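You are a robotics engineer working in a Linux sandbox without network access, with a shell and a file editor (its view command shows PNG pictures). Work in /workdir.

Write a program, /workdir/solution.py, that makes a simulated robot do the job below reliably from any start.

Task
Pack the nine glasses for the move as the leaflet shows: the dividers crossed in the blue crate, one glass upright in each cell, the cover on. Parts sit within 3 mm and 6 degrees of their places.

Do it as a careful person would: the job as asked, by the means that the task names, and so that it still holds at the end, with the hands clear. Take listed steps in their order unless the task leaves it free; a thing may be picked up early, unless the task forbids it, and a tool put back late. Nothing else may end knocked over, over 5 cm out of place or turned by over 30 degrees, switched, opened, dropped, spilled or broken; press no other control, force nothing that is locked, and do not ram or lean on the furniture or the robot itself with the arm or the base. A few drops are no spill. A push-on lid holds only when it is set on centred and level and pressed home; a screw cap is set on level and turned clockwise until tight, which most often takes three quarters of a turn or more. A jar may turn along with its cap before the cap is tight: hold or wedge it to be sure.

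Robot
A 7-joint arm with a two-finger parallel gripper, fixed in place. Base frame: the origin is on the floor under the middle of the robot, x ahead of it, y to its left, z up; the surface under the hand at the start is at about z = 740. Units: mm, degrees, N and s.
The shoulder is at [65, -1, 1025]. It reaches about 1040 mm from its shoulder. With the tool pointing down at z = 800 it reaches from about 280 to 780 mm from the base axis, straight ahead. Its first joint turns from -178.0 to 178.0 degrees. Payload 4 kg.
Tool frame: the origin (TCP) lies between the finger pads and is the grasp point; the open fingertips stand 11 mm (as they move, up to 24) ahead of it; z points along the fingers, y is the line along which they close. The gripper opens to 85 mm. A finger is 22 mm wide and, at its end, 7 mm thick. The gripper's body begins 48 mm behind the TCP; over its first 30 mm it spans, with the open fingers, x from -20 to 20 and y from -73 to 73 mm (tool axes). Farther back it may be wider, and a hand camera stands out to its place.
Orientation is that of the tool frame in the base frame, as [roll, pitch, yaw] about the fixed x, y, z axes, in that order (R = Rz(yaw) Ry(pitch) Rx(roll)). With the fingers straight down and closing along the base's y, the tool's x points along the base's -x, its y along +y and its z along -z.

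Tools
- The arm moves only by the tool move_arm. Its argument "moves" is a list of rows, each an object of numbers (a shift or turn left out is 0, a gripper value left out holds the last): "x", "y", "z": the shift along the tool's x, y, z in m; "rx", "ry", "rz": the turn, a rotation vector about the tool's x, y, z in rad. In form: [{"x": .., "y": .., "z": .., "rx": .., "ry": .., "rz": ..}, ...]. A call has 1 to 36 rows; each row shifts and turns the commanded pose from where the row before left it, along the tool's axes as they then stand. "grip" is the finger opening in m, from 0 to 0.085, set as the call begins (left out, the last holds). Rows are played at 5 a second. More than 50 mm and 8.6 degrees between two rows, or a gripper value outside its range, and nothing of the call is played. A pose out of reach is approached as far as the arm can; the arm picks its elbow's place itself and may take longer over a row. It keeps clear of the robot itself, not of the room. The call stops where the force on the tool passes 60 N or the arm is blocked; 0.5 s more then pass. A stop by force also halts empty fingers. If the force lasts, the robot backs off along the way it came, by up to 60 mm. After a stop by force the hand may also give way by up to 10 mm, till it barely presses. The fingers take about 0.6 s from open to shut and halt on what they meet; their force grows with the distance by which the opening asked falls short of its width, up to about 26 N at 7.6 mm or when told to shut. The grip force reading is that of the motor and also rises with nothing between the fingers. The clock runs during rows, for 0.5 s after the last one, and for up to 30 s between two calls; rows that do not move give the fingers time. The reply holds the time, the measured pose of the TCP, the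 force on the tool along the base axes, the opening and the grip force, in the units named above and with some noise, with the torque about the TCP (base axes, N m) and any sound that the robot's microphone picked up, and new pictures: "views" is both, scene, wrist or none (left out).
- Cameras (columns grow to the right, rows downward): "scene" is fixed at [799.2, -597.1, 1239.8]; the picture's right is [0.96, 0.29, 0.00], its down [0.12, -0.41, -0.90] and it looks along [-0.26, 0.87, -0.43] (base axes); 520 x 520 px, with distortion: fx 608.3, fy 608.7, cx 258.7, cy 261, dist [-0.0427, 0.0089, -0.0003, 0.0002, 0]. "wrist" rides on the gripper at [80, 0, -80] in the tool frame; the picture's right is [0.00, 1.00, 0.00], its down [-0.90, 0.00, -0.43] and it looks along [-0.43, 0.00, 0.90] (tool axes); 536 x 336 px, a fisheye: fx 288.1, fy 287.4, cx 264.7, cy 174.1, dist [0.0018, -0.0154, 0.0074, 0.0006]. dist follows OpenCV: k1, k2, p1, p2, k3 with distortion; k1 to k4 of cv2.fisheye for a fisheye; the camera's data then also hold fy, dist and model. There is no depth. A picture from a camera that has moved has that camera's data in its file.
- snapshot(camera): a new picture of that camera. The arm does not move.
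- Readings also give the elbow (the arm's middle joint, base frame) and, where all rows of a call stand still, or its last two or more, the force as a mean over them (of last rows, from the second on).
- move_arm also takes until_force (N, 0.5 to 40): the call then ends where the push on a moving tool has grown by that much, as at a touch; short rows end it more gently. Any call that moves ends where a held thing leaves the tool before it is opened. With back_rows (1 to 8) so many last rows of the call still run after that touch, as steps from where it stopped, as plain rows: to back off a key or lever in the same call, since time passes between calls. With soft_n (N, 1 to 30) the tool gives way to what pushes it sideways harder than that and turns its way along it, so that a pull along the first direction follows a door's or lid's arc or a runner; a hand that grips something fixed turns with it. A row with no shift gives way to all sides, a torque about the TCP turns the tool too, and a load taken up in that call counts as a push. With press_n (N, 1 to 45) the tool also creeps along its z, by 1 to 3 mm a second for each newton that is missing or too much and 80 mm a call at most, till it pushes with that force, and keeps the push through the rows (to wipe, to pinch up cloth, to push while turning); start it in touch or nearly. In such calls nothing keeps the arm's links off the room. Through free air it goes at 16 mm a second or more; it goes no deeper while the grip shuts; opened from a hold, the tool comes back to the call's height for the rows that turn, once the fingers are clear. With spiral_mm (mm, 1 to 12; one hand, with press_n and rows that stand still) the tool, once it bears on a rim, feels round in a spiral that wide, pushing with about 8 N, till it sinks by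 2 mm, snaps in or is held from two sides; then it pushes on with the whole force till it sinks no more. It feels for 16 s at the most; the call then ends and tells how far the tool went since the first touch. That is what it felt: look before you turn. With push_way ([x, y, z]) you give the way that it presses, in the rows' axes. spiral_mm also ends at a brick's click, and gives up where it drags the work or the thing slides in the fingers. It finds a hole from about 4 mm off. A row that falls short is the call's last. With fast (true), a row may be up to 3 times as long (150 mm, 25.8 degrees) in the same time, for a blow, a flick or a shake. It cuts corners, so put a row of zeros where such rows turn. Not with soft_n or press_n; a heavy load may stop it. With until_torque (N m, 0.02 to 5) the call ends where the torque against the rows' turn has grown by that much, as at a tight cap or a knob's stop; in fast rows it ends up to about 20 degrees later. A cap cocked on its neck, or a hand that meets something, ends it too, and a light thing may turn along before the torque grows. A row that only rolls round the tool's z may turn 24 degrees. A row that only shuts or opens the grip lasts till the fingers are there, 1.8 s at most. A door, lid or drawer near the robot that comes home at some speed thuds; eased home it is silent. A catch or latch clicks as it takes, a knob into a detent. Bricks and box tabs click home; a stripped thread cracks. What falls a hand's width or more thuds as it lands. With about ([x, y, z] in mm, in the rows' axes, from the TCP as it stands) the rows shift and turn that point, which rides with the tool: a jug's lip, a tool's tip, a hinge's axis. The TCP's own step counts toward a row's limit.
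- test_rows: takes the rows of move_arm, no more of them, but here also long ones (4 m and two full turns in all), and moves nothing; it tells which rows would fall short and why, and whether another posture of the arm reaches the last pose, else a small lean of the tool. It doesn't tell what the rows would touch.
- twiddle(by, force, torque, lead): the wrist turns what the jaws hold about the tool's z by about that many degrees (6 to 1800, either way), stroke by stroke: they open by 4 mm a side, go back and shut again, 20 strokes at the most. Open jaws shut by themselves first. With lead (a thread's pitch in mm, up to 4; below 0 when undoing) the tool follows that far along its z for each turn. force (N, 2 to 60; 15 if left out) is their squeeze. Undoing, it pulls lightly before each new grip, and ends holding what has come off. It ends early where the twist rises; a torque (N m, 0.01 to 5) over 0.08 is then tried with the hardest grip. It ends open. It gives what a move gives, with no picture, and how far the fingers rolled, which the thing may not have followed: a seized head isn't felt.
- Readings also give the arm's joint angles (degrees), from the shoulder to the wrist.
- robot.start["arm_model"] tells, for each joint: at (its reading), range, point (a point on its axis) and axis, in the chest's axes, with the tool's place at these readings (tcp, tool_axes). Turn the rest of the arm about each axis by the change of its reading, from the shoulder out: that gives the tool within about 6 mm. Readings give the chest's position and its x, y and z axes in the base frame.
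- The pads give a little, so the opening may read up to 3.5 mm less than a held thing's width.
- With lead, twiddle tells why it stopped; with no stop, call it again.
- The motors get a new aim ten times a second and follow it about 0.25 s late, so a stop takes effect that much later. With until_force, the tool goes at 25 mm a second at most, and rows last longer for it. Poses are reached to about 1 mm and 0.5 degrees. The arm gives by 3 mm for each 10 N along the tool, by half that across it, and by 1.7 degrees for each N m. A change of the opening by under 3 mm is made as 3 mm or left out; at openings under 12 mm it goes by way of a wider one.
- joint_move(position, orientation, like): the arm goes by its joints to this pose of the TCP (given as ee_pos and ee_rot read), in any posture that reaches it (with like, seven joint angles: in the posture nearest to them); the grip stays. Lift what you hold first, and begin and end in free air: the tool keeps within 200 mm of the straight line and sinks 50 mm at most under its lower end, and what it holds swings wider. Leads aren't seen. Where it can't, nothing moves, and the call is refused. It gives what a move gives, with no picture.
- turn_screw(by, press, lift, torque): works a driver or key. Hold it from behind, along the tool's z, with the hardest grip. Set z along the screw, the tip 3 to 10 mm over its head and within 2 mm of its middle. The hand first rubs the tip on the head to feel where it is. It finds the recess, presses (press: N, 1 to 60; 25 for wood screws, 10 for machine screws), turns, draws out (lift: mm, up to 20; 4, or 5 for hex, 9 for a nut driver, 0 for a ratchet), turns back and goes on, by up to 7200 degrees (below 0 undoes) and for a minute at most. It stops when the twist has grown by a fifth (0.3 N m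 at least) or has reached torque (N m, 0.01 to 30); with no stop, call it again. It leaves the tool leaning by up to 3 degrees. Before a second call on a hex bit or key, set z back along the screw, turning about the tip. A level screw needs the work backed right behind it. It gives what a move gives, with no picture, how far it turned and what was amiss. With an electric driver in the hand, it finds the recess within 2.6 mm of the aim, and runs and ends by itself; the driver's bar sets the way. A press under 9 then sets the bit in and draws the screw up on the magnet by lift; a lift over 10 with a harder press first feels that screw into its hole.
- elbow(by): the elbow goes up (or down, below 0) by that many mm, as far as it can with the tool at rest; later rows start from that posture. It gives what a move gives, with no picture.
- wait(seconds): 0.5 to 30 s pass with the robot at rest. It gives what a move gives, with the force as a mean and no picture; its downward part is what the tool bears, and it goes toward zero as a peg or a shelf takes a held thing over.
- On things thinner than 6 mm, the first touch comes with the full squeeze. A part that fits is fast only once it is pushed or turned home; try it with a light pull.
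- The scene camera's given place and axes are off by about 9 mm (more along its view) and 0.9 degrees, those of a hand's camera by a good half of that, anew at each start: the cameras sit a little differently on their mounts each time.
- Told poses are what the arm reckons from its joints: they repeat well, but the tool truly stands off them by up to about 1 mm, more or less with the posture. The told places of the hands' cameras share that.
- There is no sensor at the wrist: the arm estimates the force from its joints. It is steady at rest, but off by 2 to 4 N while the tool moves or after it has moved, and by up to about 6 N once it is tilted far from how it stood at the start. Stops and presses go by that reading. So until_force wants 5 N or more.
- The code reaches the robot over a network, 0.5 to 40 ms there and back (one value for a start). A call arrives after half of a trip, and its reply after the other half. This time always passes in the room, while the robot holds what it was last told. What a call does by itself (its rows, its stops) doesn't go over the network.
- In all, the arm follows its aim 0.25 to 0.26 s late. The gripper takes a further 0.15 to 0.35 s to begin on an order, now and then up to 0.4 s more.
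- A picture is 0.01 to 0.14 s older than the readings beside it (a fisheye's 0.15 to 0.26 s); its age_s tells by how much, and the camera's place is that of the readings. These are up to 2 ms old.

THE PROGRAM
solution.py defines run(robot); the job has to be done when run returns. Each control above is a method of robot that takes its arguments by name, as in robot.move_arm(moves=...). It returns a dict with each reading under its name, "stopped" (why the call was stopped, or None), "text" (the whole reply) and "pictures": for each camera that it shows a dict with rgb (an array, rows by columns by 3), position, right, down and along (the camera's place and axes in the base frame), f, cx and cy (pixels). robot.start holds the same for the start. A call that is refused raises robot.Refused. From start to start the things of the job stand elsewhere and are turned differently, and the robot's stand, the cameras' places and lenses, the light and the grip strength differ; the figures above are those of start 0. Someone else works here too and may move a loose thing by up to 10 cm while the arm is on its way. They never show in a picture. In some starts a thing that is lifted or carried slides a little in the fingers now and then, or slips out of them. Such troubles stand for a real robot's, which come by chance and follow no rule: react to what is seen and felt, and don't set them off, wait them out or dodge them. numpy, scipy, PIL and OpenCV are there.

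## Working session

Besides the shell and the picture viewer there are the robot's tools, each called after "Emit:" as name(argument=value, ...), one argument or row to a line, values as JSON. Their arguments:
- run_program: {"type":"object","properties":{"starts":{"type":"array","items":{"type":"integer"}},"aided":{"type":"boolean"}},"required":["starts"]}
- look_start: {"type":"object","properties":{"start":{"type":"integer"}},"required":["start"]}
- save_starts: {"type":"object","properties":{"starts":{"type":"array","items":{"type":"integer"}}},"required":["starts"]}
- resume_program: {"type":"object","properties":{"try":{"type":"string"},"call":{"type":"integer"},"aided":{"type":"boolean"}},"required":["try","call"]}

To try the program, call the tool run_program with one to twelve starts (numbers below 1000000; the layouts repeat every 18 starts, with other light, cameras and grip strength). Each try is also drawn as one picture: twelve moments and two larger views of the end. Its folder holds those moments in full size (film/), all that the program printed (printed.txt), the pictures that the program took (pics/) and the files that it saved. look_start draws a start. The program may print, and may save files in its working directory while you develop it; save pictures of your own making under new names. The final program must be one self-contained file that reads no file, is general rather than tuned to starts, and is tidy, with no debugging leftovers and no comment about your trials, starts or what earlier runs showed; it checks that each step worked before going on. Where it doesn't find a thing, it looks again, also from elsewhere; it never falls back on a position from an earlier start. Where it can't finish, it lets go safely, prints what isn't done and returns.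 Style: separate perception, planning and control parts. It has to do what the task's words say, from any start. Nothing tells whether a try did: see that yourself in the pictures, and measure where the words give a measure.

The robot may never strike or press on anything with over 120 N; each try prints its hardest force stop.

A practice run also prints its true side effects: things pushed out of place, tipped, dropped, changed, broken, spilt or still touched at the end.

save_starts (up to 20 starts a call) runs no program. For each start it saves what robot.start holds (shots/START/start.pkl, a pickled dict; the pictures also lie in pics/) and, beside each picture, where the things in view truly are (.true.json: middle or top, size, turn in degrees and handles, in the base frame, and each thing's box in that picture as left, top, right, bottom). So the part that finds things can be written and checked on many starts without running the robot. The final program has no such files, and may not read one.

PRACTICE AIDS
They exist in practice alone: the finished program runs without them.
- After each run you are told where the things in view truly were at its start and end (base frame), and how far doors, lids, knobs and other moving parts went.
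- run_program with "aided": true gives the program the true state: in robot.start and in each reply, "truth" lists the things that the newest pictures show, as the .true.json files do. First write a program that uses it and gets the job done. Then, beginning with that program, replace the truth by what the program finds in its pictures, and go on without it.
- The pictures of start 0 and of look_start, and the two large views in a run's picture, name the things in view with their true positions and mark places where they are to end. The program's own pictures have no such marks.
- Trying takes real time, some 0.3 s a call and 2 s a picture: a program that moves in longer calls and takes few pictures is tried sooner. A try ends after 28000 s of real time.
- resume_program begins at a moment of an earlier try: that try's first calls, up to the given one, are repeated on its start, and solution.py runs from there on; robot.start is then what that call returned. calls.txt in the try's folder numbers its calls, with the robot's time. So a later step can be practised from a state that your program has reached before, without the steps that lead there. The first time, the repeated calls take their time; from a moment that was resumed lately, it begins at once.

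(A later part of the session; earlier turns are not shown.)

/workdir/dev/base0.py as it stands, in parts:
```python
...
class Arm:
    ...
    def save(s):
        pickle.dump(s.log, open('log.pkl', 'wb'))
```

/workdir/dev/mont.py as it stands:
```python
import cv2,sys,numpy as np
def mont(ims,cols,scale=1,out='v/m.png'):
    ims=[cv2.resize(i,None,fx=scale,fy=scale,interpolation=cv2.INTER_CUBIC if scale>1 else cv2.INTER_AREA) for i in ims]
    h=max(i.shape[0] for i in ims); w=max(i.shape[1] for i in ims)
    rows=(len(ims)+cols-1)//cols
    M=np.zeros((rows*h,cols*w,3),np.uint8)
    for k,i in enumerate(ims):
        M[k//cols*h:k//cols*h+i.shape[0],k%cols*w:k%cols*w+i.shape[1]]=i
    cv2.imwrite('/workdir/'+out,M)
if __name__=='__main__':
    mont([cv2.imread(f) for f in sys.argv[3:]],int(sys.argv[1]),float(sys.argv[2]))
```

View /workdir/v/m.png

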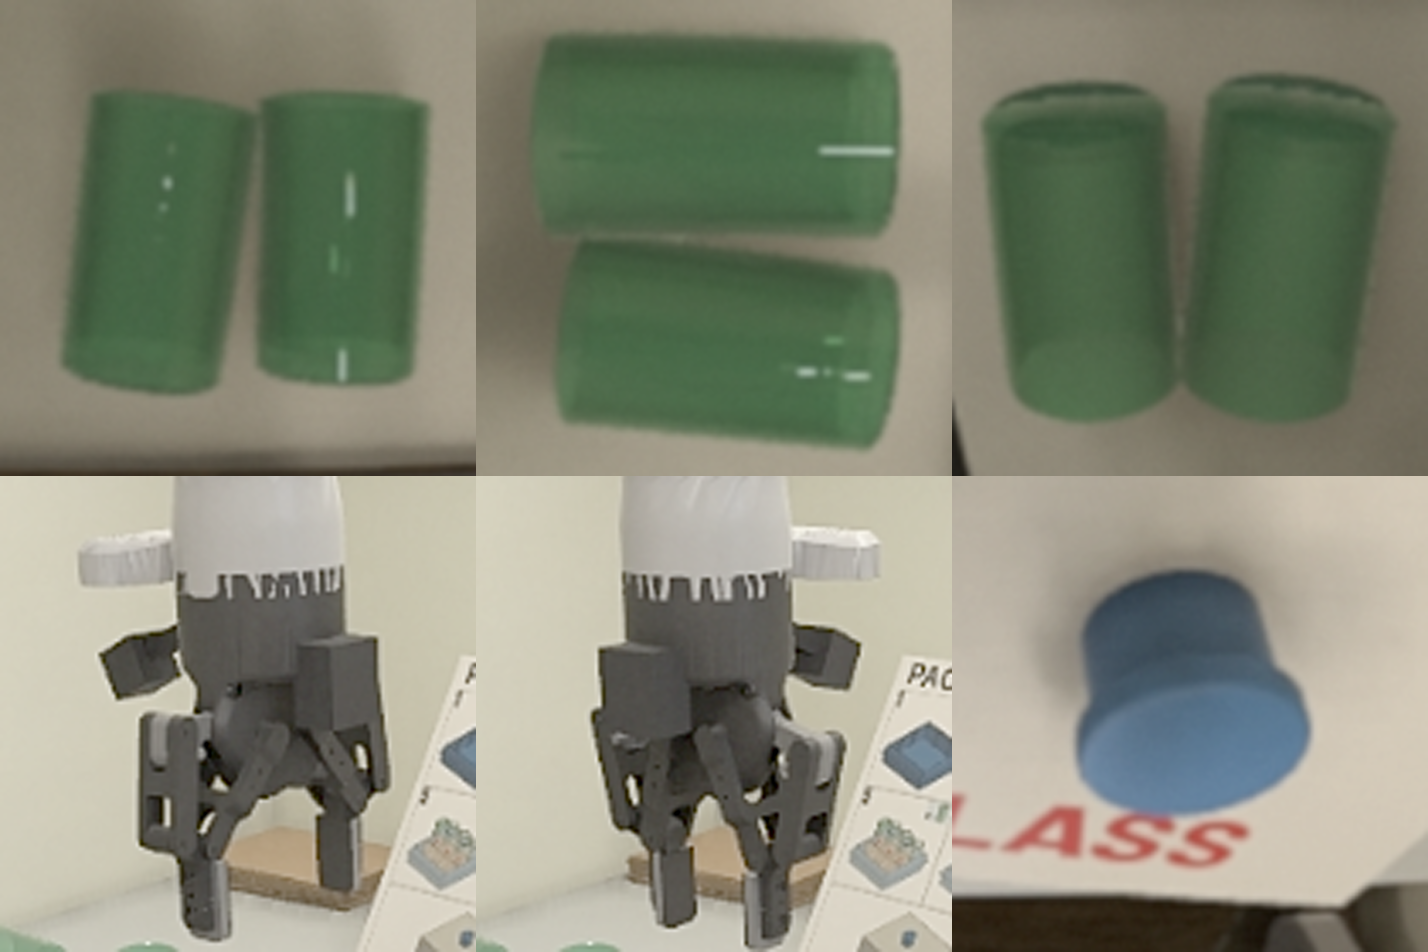

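```bash
cd /workdir; cat > dev/cam0.py <<'EOF'
import numpy as np, cv2, pickle
from scipy.spatial.transform import Rotation as Rot
from scipy.optimize import least_squares
from scipy import ndimage as ndi
def rz(deg):
    c,s=np.cos(np.radians(deg)),np.sin(np.radians(deg)); return np.array([[c,-s,0],[s,c,0],[0,0,1.]])
class View:
    def __init__(s,pic):
        s.rgb=pic['rgb']; s.p0=np.array(pic['position'],float)
        s.R0=Rot.from_matrix(np.column_stack([pic['right'],pic['down'],pic['along']])).as_matrix()
        s.f=np.array([pic['f'],pic['fy']]); s.c=np.array([pic['cx'],pic['cy']]); s.k=np.array(pic['dist']); s.model=pic['model']
        s.set(np.zeros(6))
    def set(s,m):
        s.p=s.p0+s.R0@m[:3]; s.R=s.R0@Rot.from_rotvec(np.radians(m[3:])).as_matrix()
    def project(s,P):
        q=(np.asarray(P)-s.p)@s.R
        r=np.hypot(q[...,0],q[...,1])+1e-9
        if s.model=='fisheye':
            t=np.arctan2(r,q[...,2]); k=s.k; t2=t*t
            d=t*(1+t2*(k[0]+t2*(k[1]+t2*(k[2]+t2*k[3]))))/r
        else:
            t2=(r/q[...,2])**2; d=(1+s.k[0]*t2+s.k[1]*t2*t2)/q[...,2]
        return q[...,:2]*d[...,None]*s.f+s.c
def samp(img,uv):
    return ndi.map_coordinates(img,[uv[...,1],uv[...,0]],order=1,mode='nearest')
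def ortho(v,origin,ax,ay,xr,yr,res):
    xs=np.arange(xr[0],xr[1],res); ys=np.arange(yr[1],yr[0],-res)
    P=np.array(origin)+xs[None,:,None]*np.array(ax)+ys[:,None,None]*np.array(ay)
    uv=v.project(P).astype(np.float32)
    return cv2.remap(np.ascontiguousarray(v.rgb[...,::-1]),uv[...,0],uv[...,1],cv2.INTER_CUBIC)
EOF
cat > dev/cal1.py <<'EOF'
import sys; sys.path.insert(0,'/workdir/dev')
from cam0 import *
np.set_printoptions(precision=2,suppress=True,linewidth=150)
L=pickle.load(open('/workdir/runs/004_start2/log.pkl','rb'))
V=[View(list(l['pictures'].values())[0]) for l in L]
vs=V[:8]
t=np.linspace(-80,80,41)
def pts(x,off=0):
    W=x[10]+off
    P=np.concatenate([np.column_stack([t,0*t+W,0*t])@rz(90*k).T for k in range(4)])
    return P@rz(x[3]).T+x[:3]
x=np.array([509,205,807,-45,0,0,0,0,0,0,91.])
def obsv(x,reach):
    obs=[]
    for v in vs:
        v.set(x[4:10]); img=v.rgb.astype(np.float32)[...,1:].mean(-1)
        uv=v.project(pts(x)); g=uv.reshape(4,-1,2); T=np.gradient(g,axis=1).reshape(-1,2); n=np.column_stack([T[:,1],-T[:,0]]); n/=np.linalg.norm(n,axis=1)[:,None]
        s=np.arange(-reach-4,reach+4.01,.25)
        pr=samp(img,uv[:,None]+s[None,:,None]*n[:,None])
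        pr=ndi.gaussian_filter1d(pr,2,axis=1)
        w=12
        r=np.minimum(pr[:,w:-w]-pr[:,:-2*w],pr[:,w:-w]-pr[:,2*w:]); k=r.argmax(1); q=uv+s[w:-w][k][:,None]*n
        c=samp(v.rgb[...,2].astype(float),q)/(samp(v.rgb[...,0].astype(float),q)+1)
        ok=(r.max(1)>8)&(c>1.3)&(q[:,1]>2)&(q[:,1]<332)
        obs.append((q,n,ok))
    return obs
def res(x,obs):
    o=[]
    for v,(q,n,ok) in zip(vs,obs):
        v.set(x[4:10]); o.append(((v.project(pts(x))-q)*n).sum(1)[ok])
    return np.concatenate(o)
for reach in (16,8,3,2):
    obs=obsv(x,reach); r=least_squares(res,x,args=(obs,),loss='soft_l1',f_scale=.5); x=r.x
    print(x,len(r.fun),np.std(r.fun),np.median(abs(r.fun)))
for v,(q,n,ok) in zip(vs,obs):
    v.set(x[4:10])
    f=lambda d:((v.project(pts(x+np.r_[d,np.zeros(7)]))-q)*n).sum(1)[ok]
    r=least_squares(f,np.zeros(4),loss='soft_l1',f_scale=.5); print(ok.sum(),r.x,np.median(abs(r.fun)))
np.save('/workdir/dev/x004.npy',x)
EOF
python dev/cal1.py
```

```text
[509.98 205.61 805.53 -45.58   0.75   1.58  -5.42  -0.03  -0.09   0.64  92.47] 1236 0.4208800045943138 0.20283459380112367
[509.98 205.62 806.15 -45.5    0.55   1.66 -15.28  -0.05  -0.04   0.56  96.21] 1244 0.4852140507983047 0.23950878341282983
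[509.98 205.63 806.41 -45.6    0.78   1.68 -19.69  -0.06  -0.09   0.66  97.89] 1246 0.3259822392684394 0.2435462222270373
[509.97 205.63 806.35 -45.66   0.82   1.82 -18.26  -0.03  -0.1    0.72  97.33] 1246 0.319074126277554 0.2444939554912706
162 [-0.27 -0.01  0.42 -0.11] 0.28841922992540175
149 [-0.04 -0.03 -0.14 -0.06] 0.23833250541211423
164 [ 0.04  0.04 -0.14 -0.04] 0.14421333419149845
149 [ 0.02 -0.1  -0.41 -0.02] 0.1344863569662681
162 [-0.08 -0.17  0.16  0.03] 0.22232939608195573
148 [ 0.05  0.2  -0.16  0.12] 0.20650942197950206
164 [ 0.08 -0.08  0.23 -0.04] 0.15790533989567895
148 [ 0.07 -0.04  0.11  0.08] 0.1284314365041082
```

```bash
cd /workdir; python - <<'EOF'
s=open('dev/cal1.py').read()
s=s.replace("vs=V[:8]","L3=pickle.load(open('/workdir/runs/003_start2/log.pkl','rb'));V3=[View(l['pictures']['wrist']) for l in L3]\nvs=V[:8]+[V[9],V[18],V3[0],V3[1],V3[2],V3[4]]")
s+='''
from mont import mont
for v in V+V3: v.set(x[4:10])
Rc=rz(x[3]); c=x[:3]
def grid(im,xr,yr,res,step=5):
    im=cv2.LUT(im,((np.arange(256)/255)**0.6*255).astype('uint8'))
    for a in range(int(np.ceil(xr[0]/step))*step,xr[1],step):
        px=int((a-xr[0])/res); cv2.line(im,(px,0),(px,10 if a%10 else 18),(0,255,255),1)
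        if a%10==0: cv2.putText(im,str(a),(px-10,30),0,.4,(0,255,255),1)
    for a in range(int(np.ceil(yr[0]/step))*step,yr[1],step):
        px=int((yr[1]-a)/res); cv2.line(im,(0,px),(10 if a%10 else 18,px),(0,255,255),1)
        if a%10==0: cv2.putText(im,str(a),(20,px+4),0,.4,(0,255,255),1)
    return im
def O(v,o,ax,ay,xr,yr,res=.125): return grid(ortho(v,o,ax,ay,xr,yr,res),xr,yr,res)
u,w,z=Rc[:,0],Rc[:,1],np.array([0,0,1.])
c0=np.array([c[0],c[1],752.])
D=np.array([610,104,752.])+c0-np.array([509,205,752])
ims=[O(V[9],c0+w*83,u,z,(0,100),(-2,58)), O(V[9],c0+z*55,u,w,(0,100),(45,105)),
 O(V[8],c0-w*100,u,z,(10,110),(-2,58)),O(V3[6],D-u*2,w,z,(0,100),(-2,58))]
mont(ims,2,1)
'''
open('dev/cal2.py','w').write(s)
EOF
python dev/cal2.py
```

```text
[510.   205.66 804.93 -44.84  -0.01   1.75   1.89   0.05   0.1   -0.07  89.77] 1947 1.882776534114947 0.2567409571703545
[510.02 205.66 804.99 -44.81   0.05   1.85   2.14   0.08   0.09  -0.1   89.63] 1913 0.5907615216834514 0.2463328601450134
[510.02 205.66 805.   -44.82   0.03   1.86   2.14   0.08   0.09  -0.09  89.63] 1907 0.39111530400683775 0.24926281132213815
[510.02 205.66 805.   -44.82   0.04   1.86   2.14   0.08   0.09  -0.09  89.63] 1907 0.3920597331948567 0.24996553016542483
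163 [-0.37 -0.08  0.32 -0.12] 0.26210513463486923
147 [-0.11 -0.06 -0.15 -0.05] 0.21673059143545556
164 [-0.07  0.   -0.17 -0.04] 0.13667307888520477
147 [ 0.03 -0.14 -0.44 -0.04] 0.10327005624014803
162 [-0.09 -0.19  0.01  0.02] 0.11271110993794053
145 [ 0.01  0.13 -0.23  0.1 ] 0.23013549790000096
163 [ 0.11 -0.15  0.05 -0.06] 0.21557235701558294
146 [-0.1  -0.12  0.01  0.08] 0.12171993481207052
77 [-0.06 -0.05 -0.01 -0.  ] 0.16672398731051377
4 [-408.37 -295.86   56.6  -128.98] 0.03765176474311005
164 [-0.16  0.24  2.61 -0.07] 0.19701297237258364
144 [ 0.3   0.07 -0.08  0.04] 0.15683050056432296
142 [ 0.22  0.17 -0.01  0.03] 0.10728066926253474
139 [ 0.03  0.15  0.2  -0.02] 0.21004929983526774
```

View /workdir/v/m.png

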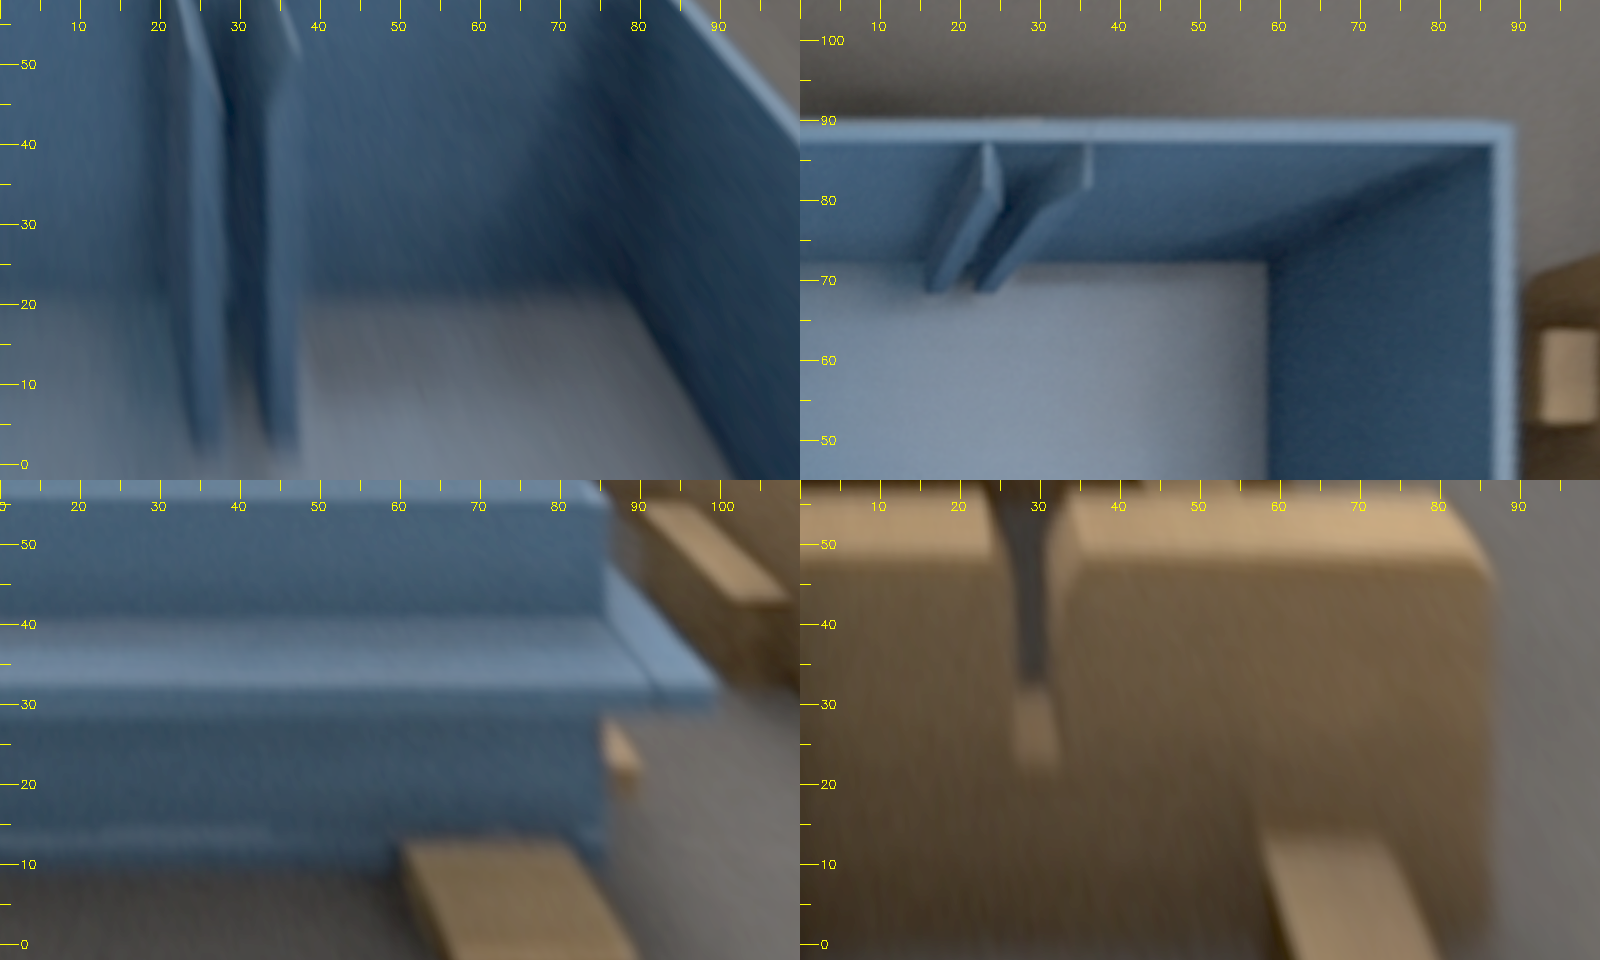

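```bash
cd /workdir
mkdir -p dev/parts; cat > dev/parts/control.py <<'EOF'
# --------------------------------------------------------------------------------------
# Control: the arm
# --------------------------------------------------------------------------------------

class Arm:
    """Moves the tool to poses given in the base frame, and takes pictures."""

    def __init__(self, robot):
        self.robot = robot
        self.mount = np.zeros(6)
        self.joints = np.array(robot.start["joint angles"])
        self.axis = np.array(robot.start["arm_model"]["point"][0][:2])
        self.note(robot.start)

    def note(self, reply):
        self.reply = reply
        self.pose = Pose(Rotation.from_euler("xyz", reply["ee_rot"], degrees=True).as_matrix(), reply["ee_pos"])
        self.opening = reply["opening"]
        self.force = np.array(reply["wrist_force"])
        self.stopped = reply["stopped"]

    def bearing(self, point):
        """Direction of a point as seen from the arm's first joint."""
        return angle_of(np.asarray(point)[:2] - self.axis)

    def wrist_turn(self, pose):
        """How far the hand is turned from pointing its camera away from the robot."""
        return wrap(pose.heading - self.bearing(pose.p))

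    def rows(self, start, goal, step):
        """Rows from one pose to another; the hand turns the way that its last joint allows."""
        turn = (self.wrist_turn(goal) - self.wrist_turn(start)
                + wrap(self.bearing(goal.p) - self.bearing(start.p)))
        lean = Rotation.from_matrix(start.R.T @ turn_z(-turn) @ goal.R).as_rotvec()
        angle = np.hypot(turn, np.degrees(np.linalg.norm(lean)))
        count = max(1, int(np.ceil(max(np.linalg.norm(goal.p - start.p) / step, angle / 7.0))))
        weights = np.ones(count) if count < 3 else np.r_[0.5, np.ones(count - 1), 0.5]
        rows, last = [], start
        for s in np.cumsum(weights) / weights.sum():
            pose = Pose(turn_z(s * turn) @ start.R @ Rotation.from_rotvec(s * lean).as_matrix(),
                        start.p + s * (goal.p - start.p))
            rows.append(self.row(last, pose))
            last = pose
        return rows

    @staticmethod
    def row(start, goal):
        change = start.inverse() @ goal
        values = np.r_[change.p / 1000, Rotation.from_matrix(change.R).as_rotvec()]
        return dict(zip(("x", "y", "z", "rx", "ry", "rz"), map(float, values)))

    def move(self, *goals, step=40.0, rest=0, grip=None, **options):
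        """Goes through the poses in straight lines; False if the move was stopped."""
        rows, last = [], self.pose
        for goal in goals:
            rows += self.rows(last, goal, step)
            last = goal
        rows += [{"x": 0.0}] * rest
        if grip is not None:
            options["grip"] = float(grip) / 1000
        for first in range(0, len(rows), 36):
            self.note(self.robot.move_arm(moves=rows[first:first + 36], **options))
            if self.stopped:
                return False
        return True

    def settle(self, goal, tolerance=0.25):
        """Trims away what the tool is still off a pose."""
        for _ in range(3):
            error = self.pose.inverse() @ goal
            if np.linalg.norm(error.p) < tolerance and error.angle < tolerance / 2:
                break
            if not self.move(goal, step=20.0, rest=2):
                return False
        return True

    def travel(self, goal, height, **options):
        """Goes to a pose by way of a safe height."""
        way = []
        if self.pose.p[2] < height - 5:
            way.append(self.pose.at_height(height))
        if goal.p[2] < height - 5:
            way.append(goal.at_height(height))
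        return self.move(*way, goal, **options)

    def grip(self, opening):
        self.move(grip=opening, rest=1)
        self.move(rest=2)
        return self.opening

    def view(self, camera="wrist"):
        return View(self.robot.snapshot(camera=camera)["pictures"][camera], self)
EOF
cat > dev/parts/geom.py <<'EOF'
# --------------------------------------------------------------------------------------
# Geometry
# --------------------------------------------------------------------------------------

UP = np.array([0.0, 0.0, 1.0])


def wrap(angle, period=360.0):
    return (angle + period / 2) % period - period / 2


def angle_of(vector):
    return np.degrees(np.arctan2(vector[1], vector[0]))


def unit(vector):
    return vector / np.linalg.norm(vector, axis=-1, keepdims=True)


def direction(angle):
    return turn_z(angle)[:, 0]


def turn_z(angle):
    c, s = np.cos(np.radians(angle)), np.sin(np.radians(angle))
    return np.array([[c, -s, 0], [s, c, 0], [0, 0, 1.0]])


def turn_by(degrees):
    return Rotation.from_rotvec(np.radians(degrees)).as_matrix()


class Pose:
    """A rigid placement: axes R and origin p."""

    def __init__(self, R, p):
        self.R, self.p = np.array(R, float), np.array(p, float)

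    def __matmul__(self, other):
        return Pose(self.R @ other.R, self.R @ other.p + self.p)

    def __call__(self, points):
        return np.asarray(points, float) @ self.R.T + self.p

    def inverse(self):
        return Pose(self.R.T, -self.R.T @ self.p)

    def shifted(self, shift):
        return Pose(self.R, self.p + shift)

    def raised(self, rise):
        return self.shifted(rise * UP)

    def at_height(self, z):
        return self.raised(z - self.p[2])

    def nudged(self, change):
        """Shifted by change[:3] along, and turned by change[3:] about, its own axes."""
        return self @ Pose(turn_by(change[3:]), change[:3])

    @property
    def angle(self):
        return np.degrees(Rotation.from_matrix(self.R).magnitude())

    @property
    def yaw(self):
        return angle_of(self.R[:, 0])

    @property
    def heading(self):
        """For a tool pose: the side on which the hand's camera stands."""
        return angle_of(self.R[:, 1]) + 90.0


def level(point, yaw=0.0):
    return Pose(turn_z(yaw), point)


def tool_pose(point, heading, tilt=0.0):
    """The tool pointing down, its fingers leaning towards the heading by tilt."""
    return Pose(turn_z(heading) @ np.diag([1.0, -1.0, -1.0]) @ turn_by([0, tilt, 0]), point)
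EOF
cat > dev/parts/camera.py <<'EOF'
# --------------------------------------------------------------------------------------
# Perception: cameras
# --------------------------------------------------------------------------------------

class View:
    """One picture with the camera that took it."""

    def __init__(self, picture, arm):
        axes = np.column_stack([picture["right"], picture["down"], picture["along"]])
        self.told = Pose(Rotation.from_matrix(axes).as_matrix(), picture["position"])
        self.fisheye = picture["model"] == "fisheye"
        self.focal = np.array([picture["f"], picture["fy"]])
        self.centre = np.array([picture["cx"], picture["cy"]])
        self.dist = np.array(picture["dist"])
        self.rgb = np.asarray(picture["rgb"], np.float32)
        self.tool, self.opening = arm.pose, arm.opening
        self.camera = self.told.nudged(arm.mount) if self.fisheye else self.told

    def project(self, points):
        q = (np.asarray(points) - self.camera.p) @ self.camera.R
        r = np.hypot(q[..., 0], q[..., 1]) + 1e-9
        return q[..., :2] * (self.bend(np.arctan2(r, q[..., 2])) / r)[..., None] * self.focal + self.centre

    def bend(self, angle):
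        """Distance from the picture's centre, in focal lengths, of a ray at this angle to the axis."""
        k = self.dist
        if self.fisheye:
            s = angle * angle
            return angle * (1 + s * (k[0] + s * (k[1] + s * (k[2] + s * k[3]))))
        r = np.tan(np.minimum(angle, 1.0))
        return r * (1 + r * r * (k[0] + r * r * k[1]))

    def rays(self, pixels):
        q = (np.asarray(pixels, float) - self.centre) / self.focal
        r = np.hypot(q[..., 0], q[..., 1]) + 1e-9
        angles = np.linspace(0, 1.4 if self.fisheye else 0.9, 600)
        angle = np.interp(r, self.bend(angles), angles)
        local = np.concatenate([q * (np.sin(angle) / r)[..., None], np.cos(angle)[..., None]], axis=-1)
        return local @ self.camera.R.T

    def on_level(self, pixels, z):
        """Where the rays through these pixels meet the height z."""
        rays = self.rays(pixels)
        return self.camera.p + rays * ((z - self.camera.p[2]) / np.minimum(rays[..., 2:], -1e-3))


def sample(image, pixels):
    return ndimage.map_coordinates(image, [pixels[..., 1], pixels[..., 0]], order=1, mode="nearest")
EOF
cat > dev/parts/head.py <<'EOF'
import cv2
import numpy as np
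from scipy import ndimage
from scipy.optimize import least_squares
from scipy.spatial.transform import Rotation

EOF
cat > dev/aided1.py <<'EOF'

import pickle
LOG = []
def truth(rep, name): return [t for t in rep['truth'] if name in t['name']]
def run(robot):
    try: run_(robot)
    finally: pickle.dump(LOG, open('log.pkl', 'wb'))
def run_(robot):
    a = Arm(robot)
    def snap(tag, cam='wrist'):
        rep = robot.snapshot(camera=cam)
        LOG.append(dict(tag=tag, pic=rep['pictures'][cam], truth=rep['truth'], R=a.pose.R, p=a.pose.p, opening=a.opening))
        return rep
    def say(tag):
        print(f"{tag}: t={a.reply['time_s']} p={np.round(a.pose.p,1)} F={a.force} op={a.opening} stop={a.stopped}", a.reply.get('sound', ''))
    def inhand(tag, name):
        rep = snap(tag); ts = truth(rep, name)
        if not ts: print('  none visible'); return None
        t = min(ts, key=lambda t: np.linalg.norm(t['centre'] - a.pose([0,0,25])))
        print('  ', tag, 'in tool', np.round(a.pose.inverse()(t['centre']), 1), 'yaw', t['yaw'], 'tilt', t['tilt'], 'op', a.opening, 'F', a.force)
        return t
    def lookpose(target, dist, h, tilt):
        T = tool_pose([0,0,0], h, tilt)
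        return T.shifted(np.array(target) - T.R @ (np.array([80,0,-78.]) + dist * np.array([-.43,0,.903])))
    def look(tag, target, dist, h, tilt):
        a.travel(lookpose(target, dist, h, tilt), 900, rest=3); return snap(tag)
    D = np.array(truth(robot.start, 'divider')[0]['centre']); u, v = direction(-45), direction(45)
    C = D - 143 * u; C[2] = 805
    az = a.bearing(C)
    r = look('crate', C, 330, az, 25)
    C[:2] = truth(r, 'glass crate')[0]['centre'][:2]
    for k, (dh, dist, tilt, off) in enumerate([(120,200,25,0),(60,200,0,0),(0,260,25,90),(0,260,25,-90),(-60,200,0,0),(-120,200,25,0)]):
        look('crate', C + off * direction(az + dh + 90), dist, az + dh, tilt)
    views = [View(l['pic'], a) for l in LOG]
    t = np.linspace(-80, 80, 41)
    rim = np.concatenate([np.column_stack([t, 0*t + 89.6, 0*t]) @ turn_z(90*k).T for k in range(4)])
    x = np.r_[C, -45, np.zeros(6)]
    def px(vw, x):
        vw.camera = vw.told.nudged(x[4:]); return vw.project(level(x[:3], x[3])(rim))
    for reach in (16, 8, 3, 2):
        obs = []
        for vw in views:
            uv = px(vw, x); T = np.gradient(uv.reshape(4,-1,2), axis=1).reshape(-1,2); n = unit(np.column_stack([T[:,1], -T[:,0]]))
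            s = np.arange(-reach-4, reach+4.01, .25)
            pr = ndimage.gaussian_filter1d(sample(vw.rgb[...,1:].mean(-1), uv[:,None] + s[None,:,None]*n[:,None]), 2, axis=1); w = 12
            rr = np.minimum(pr[:,w:-w]-pr[:,:-2*w], pr[:,w:-w]-pr[:,2*w:]); q = uv + s[w:-w][rr.argmax(1)][:,None]*n
            ok = (rr.max(1) > 8) & (sample(vw.rgb[...,2], q) > 1.2*sample(vw.rgb[...,0], q)) & (q[:,1] > 2) & (q[:,1] < 332)
            obs.append((q, n, ok))
        f = least_squares(lambda x: np.concatenate([((px(vw,x)-q)*n).sum(1)[ok] for vw,(q,n,ok) in zip(views,obs)]), x, loss='soft_l1', f_scale=.5); x = f.x
    print('cal', np.round(x, 2), C, len(f.fun), np.median(abs(f.fun)))
    C = x[:3].copy(); C[2] = 0
    for du in (130, 250): look('rack', C + du*u + 802*UP, 300, 45, 25)
    for du, dv in ((-100,-60),(-260,-80),(-260,90),(-440,90),(-440,-80)): look('survey', C + du*u + dv*v + 780*UP, 330, 90, 15)
    for k in range(4):
        P = C + (143 + 31*k)*u + 794*UP
        a.travel(tool_pose(P + 90*UP, 45), 900, rest=3); snap('div_over')
        a.grip(22); a.settle(tool_pose(P + 45*UP, 45)); snap('div_near')
        a.move(tool_pose(P, 45), step=10, until_force=8); say('div down')
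        a.grip(0); inhand('div_gripped', 'divider')
        a.move(tool_pose(P + 100*UP, 45), step=20, rest=2); say('div up'); inhand('div_lifted', 'divider')
        s = 29.5 if k % 2 == 0 else -29.5
        G = tool_pose(C + s*(v if k < 2 else u) + 797*UP, -45 if k < 2 else 45)
        a.move(G.raised(90), G.raised(60), rest=2); a.settle(G.raised(60)); say('div hover'); inhand('div_hover', 'divider'); snap('div_hover_scene', 'scene')
        a.move(G.raised(-4), step=4, until_force=8); say('div in')
        a.grip(20); a.move(G.raised(100), rest=3); inhand('div_done', 'divider')
    cells = [C + i*59*u + j*59*v for j in (1,0,-1) for i in (-1,0,1)]
    stage = C - 260*u
    def glasses():
        ts = truth(snap('scene', 'scene'), 'juice')
        return [t for t in ts if np.abs(turn_z(45) @ (np.array(t['centre']) - C))[:2].max() > 90]
    for it in range(20):
        if not cells: break
        gs = glasses()
        if not gs: break
        g = min(gs, key=lambda t: (t['tilt'] > 20) * 1000 + np.linalg.norm((t['centre'] - C)[:2]))
        P = np.array(g['centre']); print('glass', P, g['yaw'], g['tilt'])
        if g['tilt'] < 20:
            others = [np.array(t['centre']) for t in gs if t is not g]
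            hs = a.bearing(P) + np.arange(-60, 61, 10)
            h = max(hs, key=lambda h: min([60] + [np.linalg.norm((P + s*40*direction(h+90) - o)[:2]) for o in others for s in (-1,1)]) - abs(h - a.bearing(P))*.01)
            a.travel(tool_pose(P + 100*UP, h), 900, rest=3, grip=72)
            t = inhand('glass_over', 'juice'); P = np.array(t['centre'])
            G = tool_pose(P + 37*UP, h)
            a.move(G.raised(30)); a.move(G, step=8, until_force=8); say('down')
            a.grip(0); inhand('glass_gripped', 'juice')
            if not a.move(G.at_height(930), step=25, rest=2): say('LOST'); inhand('lost', 'juice'); continue
            inhand('glass_lifted', 'juice')
            G = tool_pose(cells[0] + 831*UP, 0)
            if not a.move(G.at_height(930), rest=2): say('LOST'); inhand('lost', 'juice'); continue
            a.settle(G.at_height(930)); t = inhand('glass_hover', 'juice')
            a.move(G.raised(60)); a.move(G.raised(-4), step=5, until_force=8); say('in'); inhand('glass_in', 'juice')
            a.grip(62); a.move(G.raised(80), rest=3); inhand('glass_done', 'juice'); cells.pop(0)
        else:
            ax = 135 + wrap(g['yaw'] + 90 - 135, 180)
            if np.linalg.norm((P - stage)[:2]) > 80:
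                look('lying', P, 220, ax, 25); look('lying', P, 200, ax - 180, -10)
                h = ax - 180
                a.travel(tool_pose(P + 90*UP, h), 900, rest=3, grip=64); t = inhand('lying_over', 'juice'); P = np.array(t['centre'])
                G = tool_pose(P + 10*UP, h)
                a.move(G.raised(45)); a.move(G, step=5, until_force=10); say('lying down')
                a.grip(0); inhand('lying_gripped', 'juice')
                if not a.move(G.at_height(900), step=25, rest=2): say('LOST'); continue
                inhand('lying_lifted', 'juice')
                G = tool_pose(stage + 787*UP, 135)
                if not a.move(G.at_height(900), G.raised(20), rest=2): say('LOST'); continue
                inhand('lying_hover', 'juice')
                a.move(G.raised(-5), step=3, until_force=6); say('laid')
                a.grip(70); a.move(G.raised(100), rest=3); inhand('lying_done', 'juice')
            else:
                G = tool_pose(P - 8*direction(ax) + 4*UP, ax, 48)
                a.travel(G.nudged(np.array([0,0,-90.,0,0,0])), 900, rest=3, grip=72); say('tilt over'); print(a.reply['joint angles']); inhand('tilt_over', 'juice')
                a.move(G.nudged(np.array([0,0,-40.,0,0,0]))); a.move(G, step=6, until_force=10); say('tilt down')
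                a.grip(0); inhand('tilt_gripped', 'juice'); snap('tilt_scene', 'scene')
                if not a.move(G.raised(60), step=20): say('LOST'); continue
                G = tool_pose(stage + (752+47)*UP, ax, -42)
                if not a.move(G.raised(40), G.raised(15), rest=2): say('LOST'); continue
                print(a.reply['joint angles']); inhand('tilt_hover', 'juice'); snap('tilt_scene', 'scene')
                a.move(G.raised(-5), step=3, until_force=6); say('stood')
                a.grip(72); a.move(a.pose.nudged(np.array([0,0,-90.,0,0,0])), rest=3); inhand('tilt_done', 'juice')
    t = truth(snap('scene', 'scene'), 'cover')[0]; P = np.array(t['centre']); az = a.bearing(P)
    a.move(grip=85, rest=1)
    look('cover', P + 16*UP, 300, az + 150, -15); look('cover', P + 16*UP, 260, az + 150, -25)
    r = np.linalg.norm(P[:2] - a.axis); tilt = max(0, (r - 690) / 5.)
    for k in range(2):
        G = tool_pose(P + 42*UP, az, tilt)
        a.travel(G.nudged(np.array([0,0,-100. + 50*k,0,0,0])), 880, rest=3, grip=70); say('cover over'); t = inhand('cover_over', 'cover'); P = np.array(t['centre'])
    G = tool_pose(P + 42*UP, az, tilt)
    a.move(G, step=6, until_force=10); say('cover down'); a.grip(0); inhand('cover_gripped', 'cover')
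    a.move(G.raised(100), step=20, rest=2); say('cover up'); inhand('cover_lifted', 'cover')
    h = a.bearing(C) + wrap(az - 45 - t['yaw'] - a.bearing(C), 90)
    G = tool_pose(C + (784+84)*UP, h, tilt)
    a.move(G.raised(70), rest=2); a.settle(G.raised(70)); inhand('cover_hover', 'cover'); snap('cover_scene', 'scene')
    a.move(G.raised(-5), step=5, until_force=8); say('cover on'); a.grip(70)
    a.move(a.pose.nudged(np.array([0,0,-100.,0,0,0])), rest=3); inhand('cover_done', 'cover')
EOF
cat dev/parts/{head,geom,camera,control}.py dev/aided1.py > solution.py; python -c "import solution"
```

```text
(no output)
```

Emit:
run_program(
  starts=[2],
  aided=true,
)

```text
start 2: the program ran to its end; ended at 633 s after 483 calls; force stops 0; side effects: none; picture: runs/005_start2/film.png
truly, at the start (base frame, mm): card divider middle [610.0, 104.0, 777.0], turned 45.0 degrees; card divider middle [632.0, 82.0, 777.0], turned 45.0 degrees; card divider middle [654.0, 60.0, 777.0], turned 45.0 degrees; card divider middle [676.0, 38.0, 777.0], turned 45.0 degrees; juice glass middle [191.0, 361.0, 791.0], turned -45.0 degrees; juice glass middle [243.0, 405.0, 791.0], turned -32.0 degrees; juice glass middle [254.0, 613.0, 764.0], turned -137.0 degrees; juice glass middle [248.0, 288.0, 791.0], turned 132.0 degrees; juice glass middle [310.0, 361.0, 791.0], turned -45.0 degrees; juice glass middle [369.0, 420.0, 791.0], turned -45.0 degrees; juice glass middle [217.0, 574.0, 764.0], turned 37.0 degrees; juice glass middle [122.0, 491.0, 764.0], turned 40.0 degrees; juice glass middle [428.0, 361.0, 791.0], turned -45.0 degrees; crate cover middle [718.0, -117.0, 794.0], turned -147.0 degrees; glass crate middle [509.0, 205.0, 779.0], turned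 -45.0 degrees; black work board middle [534.0, 180.0, 754.0], turned -45.0 degrees
truly, at the end (base frame, mm): crate cover middle [510.0, 206.0, 828.0], turned -135.0 degrees; glass crate middle [510.0, 206.0, 779.0], turned -45.0 degrees; black work board middle [534.0, 180.0, 754.0], turned -45.0 degrees; leaflet middle [737.0, 463.0, 873.0], turned -50.0 degrees
]
tilt down: t=555.4 p=[328.1 381.6 780.4] F=[ 1.1 -1.3 -0.4] op=73.1 stop=None 
   tilt_gripped in tool [ 2.5 -0.2  8.7] yaw -134.0 tilt 89 op 48.3 F [ 0.  -1.5 -0.2]
[89.4, 54.4, 21.0, 85.4, 21.7, 65.3, 48.9]
   tilt_hover in tool [ 1.6 -0.1  8.5] yaw -140.0 tilt 1 op 48.3 F [ 0.6 -1.5 -1.6]
stood: t=565.5 p=[327.1 389.2 799.3] F=[ 1.3 -2.4  0.4] op=48.3 stop=stopped in row 8: the force on the tool changed by as much as was asked; the commanded pose now lies on the row's line, as far along as the tool got 
   tilt_done in tool [ 2.1 -0.3 99.6] yaw -140.0 tilt 0 op 72.4 F [ 2.1 -1.6 -1.4]
glass [330. 386. 791.] -140.0 0
   glass_over in tool [  0.2  -0.7 100.3] yaw -140.0 tilt 0 op 72.4 F [-0.6 -1.1 -0.3]
down: t=576.8 p=[330.6 386.3 828.4] F=[ 1.2 -0.8 -0.3] op=72.4 stop=None 
   glass_gripped in tool [-0.8 -0.2 37.5] yaw -140.0 tilt 0 op 47.6 F [ 1.4 -1.5 -0.3]
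   glass_lifted in tool [-0.8  0.6 37.6] yaw -140.0 tilt 0 op 47.6 F [ 0.3 -1.6 -2. ]
   glass_hover in tool [-0.9  0.4 37.7] yaw 165.0 tilt 1 op 47.6 F [ 1.  -2.6 -1.5]
in: t=591.8 p=[509.7 124.1 833.6] F=[-0.8 -3.   0.4] op=47.6 stop=stopped in row 14: the force on the tool changed by as much as was asked; the commanded pose now lies on the row's line, as far along as the tool got 
   glass_in in tool [-0.6  0.1 37.6] yaw 165.0 tilt 0 op 47.6 F [-0.8 -3.   0.4]
   glass_done in tool [ -1.1  -2.4 115. ] yaw 165.0 tilt 0 op 62.3 F [ 1.  -2.2 -0.8]
cover over: t=609.7 p=[ 717.9 -116.6  935.9] F=[ 0.7 -2.5 -1. ] op=70.0 stop=None 
   cover_over in tool [ -0.3   0.6 141.9] yaw -147.0 tilt 0 op 70.0 F [ 0.7 -2.5 -1. ]
cover over: t=611.2 p=[ 718.  -117.1  885.6] F=[ 0.9 -1.6 -0.3] op=70.0 stop=None 
   cover_over in tool [ 0.1  0.2 91.6] yaw -147.0 tilt 0 op 70.0 F [ 0.9 -1.6 -0.3]
cover down: t=613.9 p=[ 717.7 -117.1  836.3] F=[ 0.1 -1.6 -0.1] op=70.0 stop=None 
   cover_gripped in tool [ 0.3 -0.5 42.7] yaw -147.0 tilt 0 op 37.1 F [ 0.8 -1.4  1. ]
cover up: t=618.5 p=[ 718.2 -117.3  935.9] F=[ 0.8 -1.6 -3.3] op=37.1 stop=None 
   cover_lifted in tool [ 0.7 -0.3 42.9] yaw -148.0 tilt 1 op 37.1 F [ 0.8 -1.6 -3.3]
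   cover_hover in tool [ 0.2 -0.3 42.9] yaw -136.0 tilt 0 op 37.1 F [ 0.7 -2.7 -3.3]
cover on: t=628.8 p=[508.9 206.2 870.7] F=[ 0.5 -2.  -2.5] op=37.1 stop=stopped in row 16: the force on the tool changed by as much as was asked; the commanded pose now lies on the row's line, as far along as the tool got 
   cover_done in tool [ -0.   -0.3 142.5] yaw -135.0 tilt 0 op 70.3 F [ 1.  -1.8 -1.1]
```

```bash
cd /workdir; sed 's/stop=stopped in row/STOP/; s/: the force on the tool changed.*//' runs/005_start2/printed.txt | cut -c1-130 | awk 'NR<=38 || (/lying|laid|LOST|tilt_h|stood/ && NR<215)'
```

```text
cal [ 5.1014e+02  2.0562e+02  8.0478e+02 -4.5060e+01  5.2000e-01  8.0000e-01
  2.3900e+00 -1.5000e-01  0.0000e+00  1.1000e-01] [509. 205. 805.] 1070 0.24992881795652855
div down: t=60.8 p=[611.  104.9 793. ] F=[ 1.  -1.5 -1.2] op=22.0 stop=None 
   div_gripped in tool [-0.5  0.3 17.4] yaw 45.0 tilt 0 op 3.8 F [ 1.5 -1.9 -0.5]
div up: t=65.0 p=[611.2 104.7 893.3] F=[ 2.  -2.  -1.1] op=3.8 stop=None 
   div_lifted in tool [-0.7  0.4 16.3] yaw 45.0 tilt 0 op 3.8 F [ 2.  -2.  -1.1]
div hover: t=72.2 p=[531.1 226.8 856.9] F=[ 0.8 -1.9 -1.7] op=3.8 stop=None 
   div_hover in tool [-0.3 -0.1 16.9] yaw -45.0 tilt 0 op 3.8 F [ 0.8 -1.9 -1.7]
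div in: t=76.3 p=[531.4 226.7 799. ] F=[ 1.2 -0.8  0.3] op=3.8 STOP 17
   div_done in tool [ -0.8  -0.9 114.3] yaw -45.0 tilt 0 op 19.9 F [ 1.4 -1.6 -0.8]
div down: t=93.0 p=[632.5  82.3 793.6] F=[ 0.4 -2.2 -0.1] op=22.8 stop=None 
   div_gripped in tool [-0.5 -0.1 16.8] yaw 45.0 tilt 0 op 3.8 F [ 0.4 -2.1  0.1]
div up: t=97.4 p=[633.4  82.7 893.9] F=[ 1.  -1.3 -0.8] op=3.8 stop=None 
   div_lifted in tool [ 0.  -0.5 16.9] yaw 45.0 tilt 0 op 3.8 F [ 1.  -1.3 -0.8]
div hover: t=104.6 p=[489.4 184.4 856.6] F=[ 0.  -1.2 -0.4] op=3.8 stop=None 
   div_hover in tool [ 0.1  0.6 16.6] yaw -45.0 tilt 0 op 3.8 F [ 0.  -1.2 -0.4]
div in: t=108.7 p=[489.  184.3 799.3] F=[ 0.  -1.5  0.4] op=3.8 STOP 17
   div_done in tool [  0.2   0.4 114.1] yaw -45.0 tilt 0 op 19.9 F [ 0.3 -2.  -1.1]
div down: t=125.2 p=[654.9  60.7 793.5] F=[ 0.2 -1.  -0.2] op=22.8 stop=None 
   div_gripped in tool [-1.1 -0.2 16.5] yaw 45.0 tilt 180 op 3.8 F [ 0.1 -0.8 -0.2]
div up: t=129.6 p=[655.8  60.2 894. ] F=[ 0.4 -1.1 -1.8] op=3.8 stop=None 
   div_lifted in tool [-0.8 -0.4 16. ] yaw 45.0 tilt 180 op 3.8 F [ 0.4 -1.1 -1.8]
div hover: t=135.2 p=[531.4 184.4 856.7] F=[ 0.9 -1.1 -1.8] op=3.8 stop=None 
   div_hover in tool [-0.6 -0.1 16.7] yaw 45.0 tilt 180 op 3.8 F [ 0.9 -1.1 -1.8]
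div in: t=139.2 p=[530.7 184.9 798.8] F=[-0.7 -1.8  0.7] op=3.8 STOP 17
   div_done in tool [ -0.5  -0.2 114.6] yaw 45.0 tilt 180 op 19.9 F [-0.1 -1.5 -0.5]
div down: t=154.4 p=[676.1  38.3 793.7] F=[ 0.5 -1.8  0.4] op=22.8 stop=None 
   div_gripped in tool [-0.3  0.1 16.7] yaw 45.0 tilt 180 op 3.8 F [ 0.5 -1.7  0.5]
div up: t=158.7 p=[678.   39.  893.9] F=[ 0.2 -1.3 -0.5] op=3.8 stop=None 
   div_lifted in tool [ 0.1  0.1 16.9] yaw 45.0 tilt 180 op 3.8 F [ 0.2 -1.3 -0.5]
div hover: t=164.8 p=[489.7 227.2 856.6] F=[ 0.8 -1.  -1. ] op=3.8 stop=None 
   div_hover in tool [ 0.1  0.4 16.6] yaw 45.0 tilt 180 op 3.8 F [ 0.8 -1.  -1. ]
div in: t=168.7 p=[488.9 227.3 798.3] F=[ 0.1 -0.9  0.4] op=3.8 STOP 17
   div_done in tool [  1.3  -1.1 114.7] yaw 45.0 tilt 180 op 19.9 F [ 0.8 -1.2 -2.2]
glass [428. 361. 791.] -45.0 0
   glass_over in tool [ -0.1   0.1 100. ] yaw -45.0 tilt 0 op 72.4 F [-0.1 -2.3 -0.5]
down: t=178.3 p=[427.6 361.3 827.3] F=[ 0.7 -0.6  1. ] op=72.4 stop=None 
   glass_gripped in tool [ 1.5  0.  36.6] yaw -45.0 tilt 0 op 48.6 F [ 0.6 -0.4  0.7]
   lying_over in tool [ 0.5 -0.6 90.4] yaw 37.0 tilt 89 op 65.5 F [ 0.6 -1.2 -0.1]
lying down: t=338.8 p=[217.3 574.2 797.6] F=[ 0.3 -1.5  0.7] op=63.7 STOP 8
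   lying_gripped in tool [-1.5  0.  37.4] yaw 38.0 tilt 89 op 35.7 F [ 0.1 -1.9  5. ]
LOST: t=342.3 p=[216.9 573.4 840.9] F=[ 0.8 -1.1 -1.3] op=0.0 STOP 3: the held thing left the tool; the commanded pose is now the 
   lying_over in tool [ 0.9 -0.1 89.9] yaw 39.0 tilt 89 op 63.7 F [ 0.8 -1.6  0.7]
lying down: t=362.3 p=[219.1 575.4 773.7] F=[ 0.6 -1.7 -0.2] op=63.7 stop=None 
   lying_gripped in tool [-0.6 -0.4  9.7] yaw 39.0 tilt 89 op 47.2 F [ 0.5 -1.7  0. ]
   lying_lifted in tool [-0.8  0.3  9.6] yaw 38.0 tilt 89 op 47.2 F [ 0.5 -1.4 -1.5]
   lying_hover in tool [-0.3 -0.1  9.2] yaw -135.0 tilt 89 op 47.2 F [ 0.2 -2.2 -2.2]
laid: t=377.2 p=[325.5 389.7 785.7] F=[ 2.2 -1.9 -0.1] op=47.2 STOP 10
   lying_done in tool [  0.3   3.  111. ] yaw -135.0 tilt 89 op 70.3 F [ 0.7 -1.3 -0.6]
   tilt_hover in tool [ 2.9 -0.7  9.4] yaw -127.0 tilt 2 op 47.9 F [ 0.7 -1.4 -1.4]
stood: t=397.8 p=[326.8 388.9 799.9] F=[ 1.1 -1.5 -0.4] op=47.9 STOP 8
   lying_over in tool [ 0.1  0.9 90.2] yaw 40.0 tilt 89 op 62.6 F [ 0.7 -1.7 -0.8]
lying down: t=444.7 p=[121.7 491.8 773.8] F=[ 0.6 -1.9 -0.2] op=62.6 stop=None 
   lying_gripped in tool [-0.2 -0.1  9.9] yaw 39.0 tilt 89 op 48.3 F [ 0.7 -1.7 -0.2]
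   lying_lifted in tool [-0.3 -0.2  9.3] yaw 39.0 tilt 89 op 48.3 F [ 0.7 -3.  -3.2]
   lying_hover in tool [ 0.2 -0.7 10.1] yaw -136.0 tilt 89 op 48.3 F [ 1.2 -2.1 -2.3]
laid: t=459.6 p=[326.4 390.2 785.9] F=[ 0.6 -2.5  0.2] op=48.3 STOP 9
   lying_done in tool [  0.7   4.  110.8] yaw -137.0 tilt 89 op 70.3 F [ 0.4 -2.  -0.8]
   tilt_hover in tool [ 2.5 -0.3  8.9] yaw 150.0 tilt 1 op 47.2 F [ 0.9 -1.3 -1.7]
stood: t=481.9 p=[326.2 390.4 799.5] F=[ 0.4 -1.1  0.7] op=47.2 STOP 8
   lying_over in tool [ 1.000e-01 -5.000e-01  1.353e+02] yaw 36.0 tilt 89 op 62.3 F [ 0.1 -1.9 -1.5]
lying down: t=529.4 p=[323.8 668.3 773.6] F=[ 1.1 -3.2 -0.9] op=62.3 stop=None 
   lying_gripped in tool [ 0.1 -0.8  9.1] yaw 37.0 tilt 89 op 47.2 F [ 0.6 -1.7 -0.8]
   lying_lifted in tool [0.4 0.2 8.9] yaw 37.0 tilt 89 op 47.2 F [ 0.7 -2.  -2.4]
   lying_hover in tool [-0.2 -0.9  8.7] yaw -134.0 tilt 89 op 47.2 F [ 0.5 -1.2 -2. ]
laid: t=544.8 p=[326.6 389.3 784.8] F=[ 0.4 -0.6 -0.2] op=47.2 STOP 10
   lying_done in tool [  0.8  -3.7 110.8] yaw -134.0 tilt 89 op 70.3 F [ 1.  -1.4 -1.2]
   tilt_hover in tool [ 1.6 -0.1  8.5] yaw -140.0 tilt 1 op 48.3 F [ 0.6 -1.5 -1.6]
stood: t=565.5 p=[327.1 389.2 799.3] F=[ 1.3 -2.4  0.4] op=48.3 STOP 8
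```

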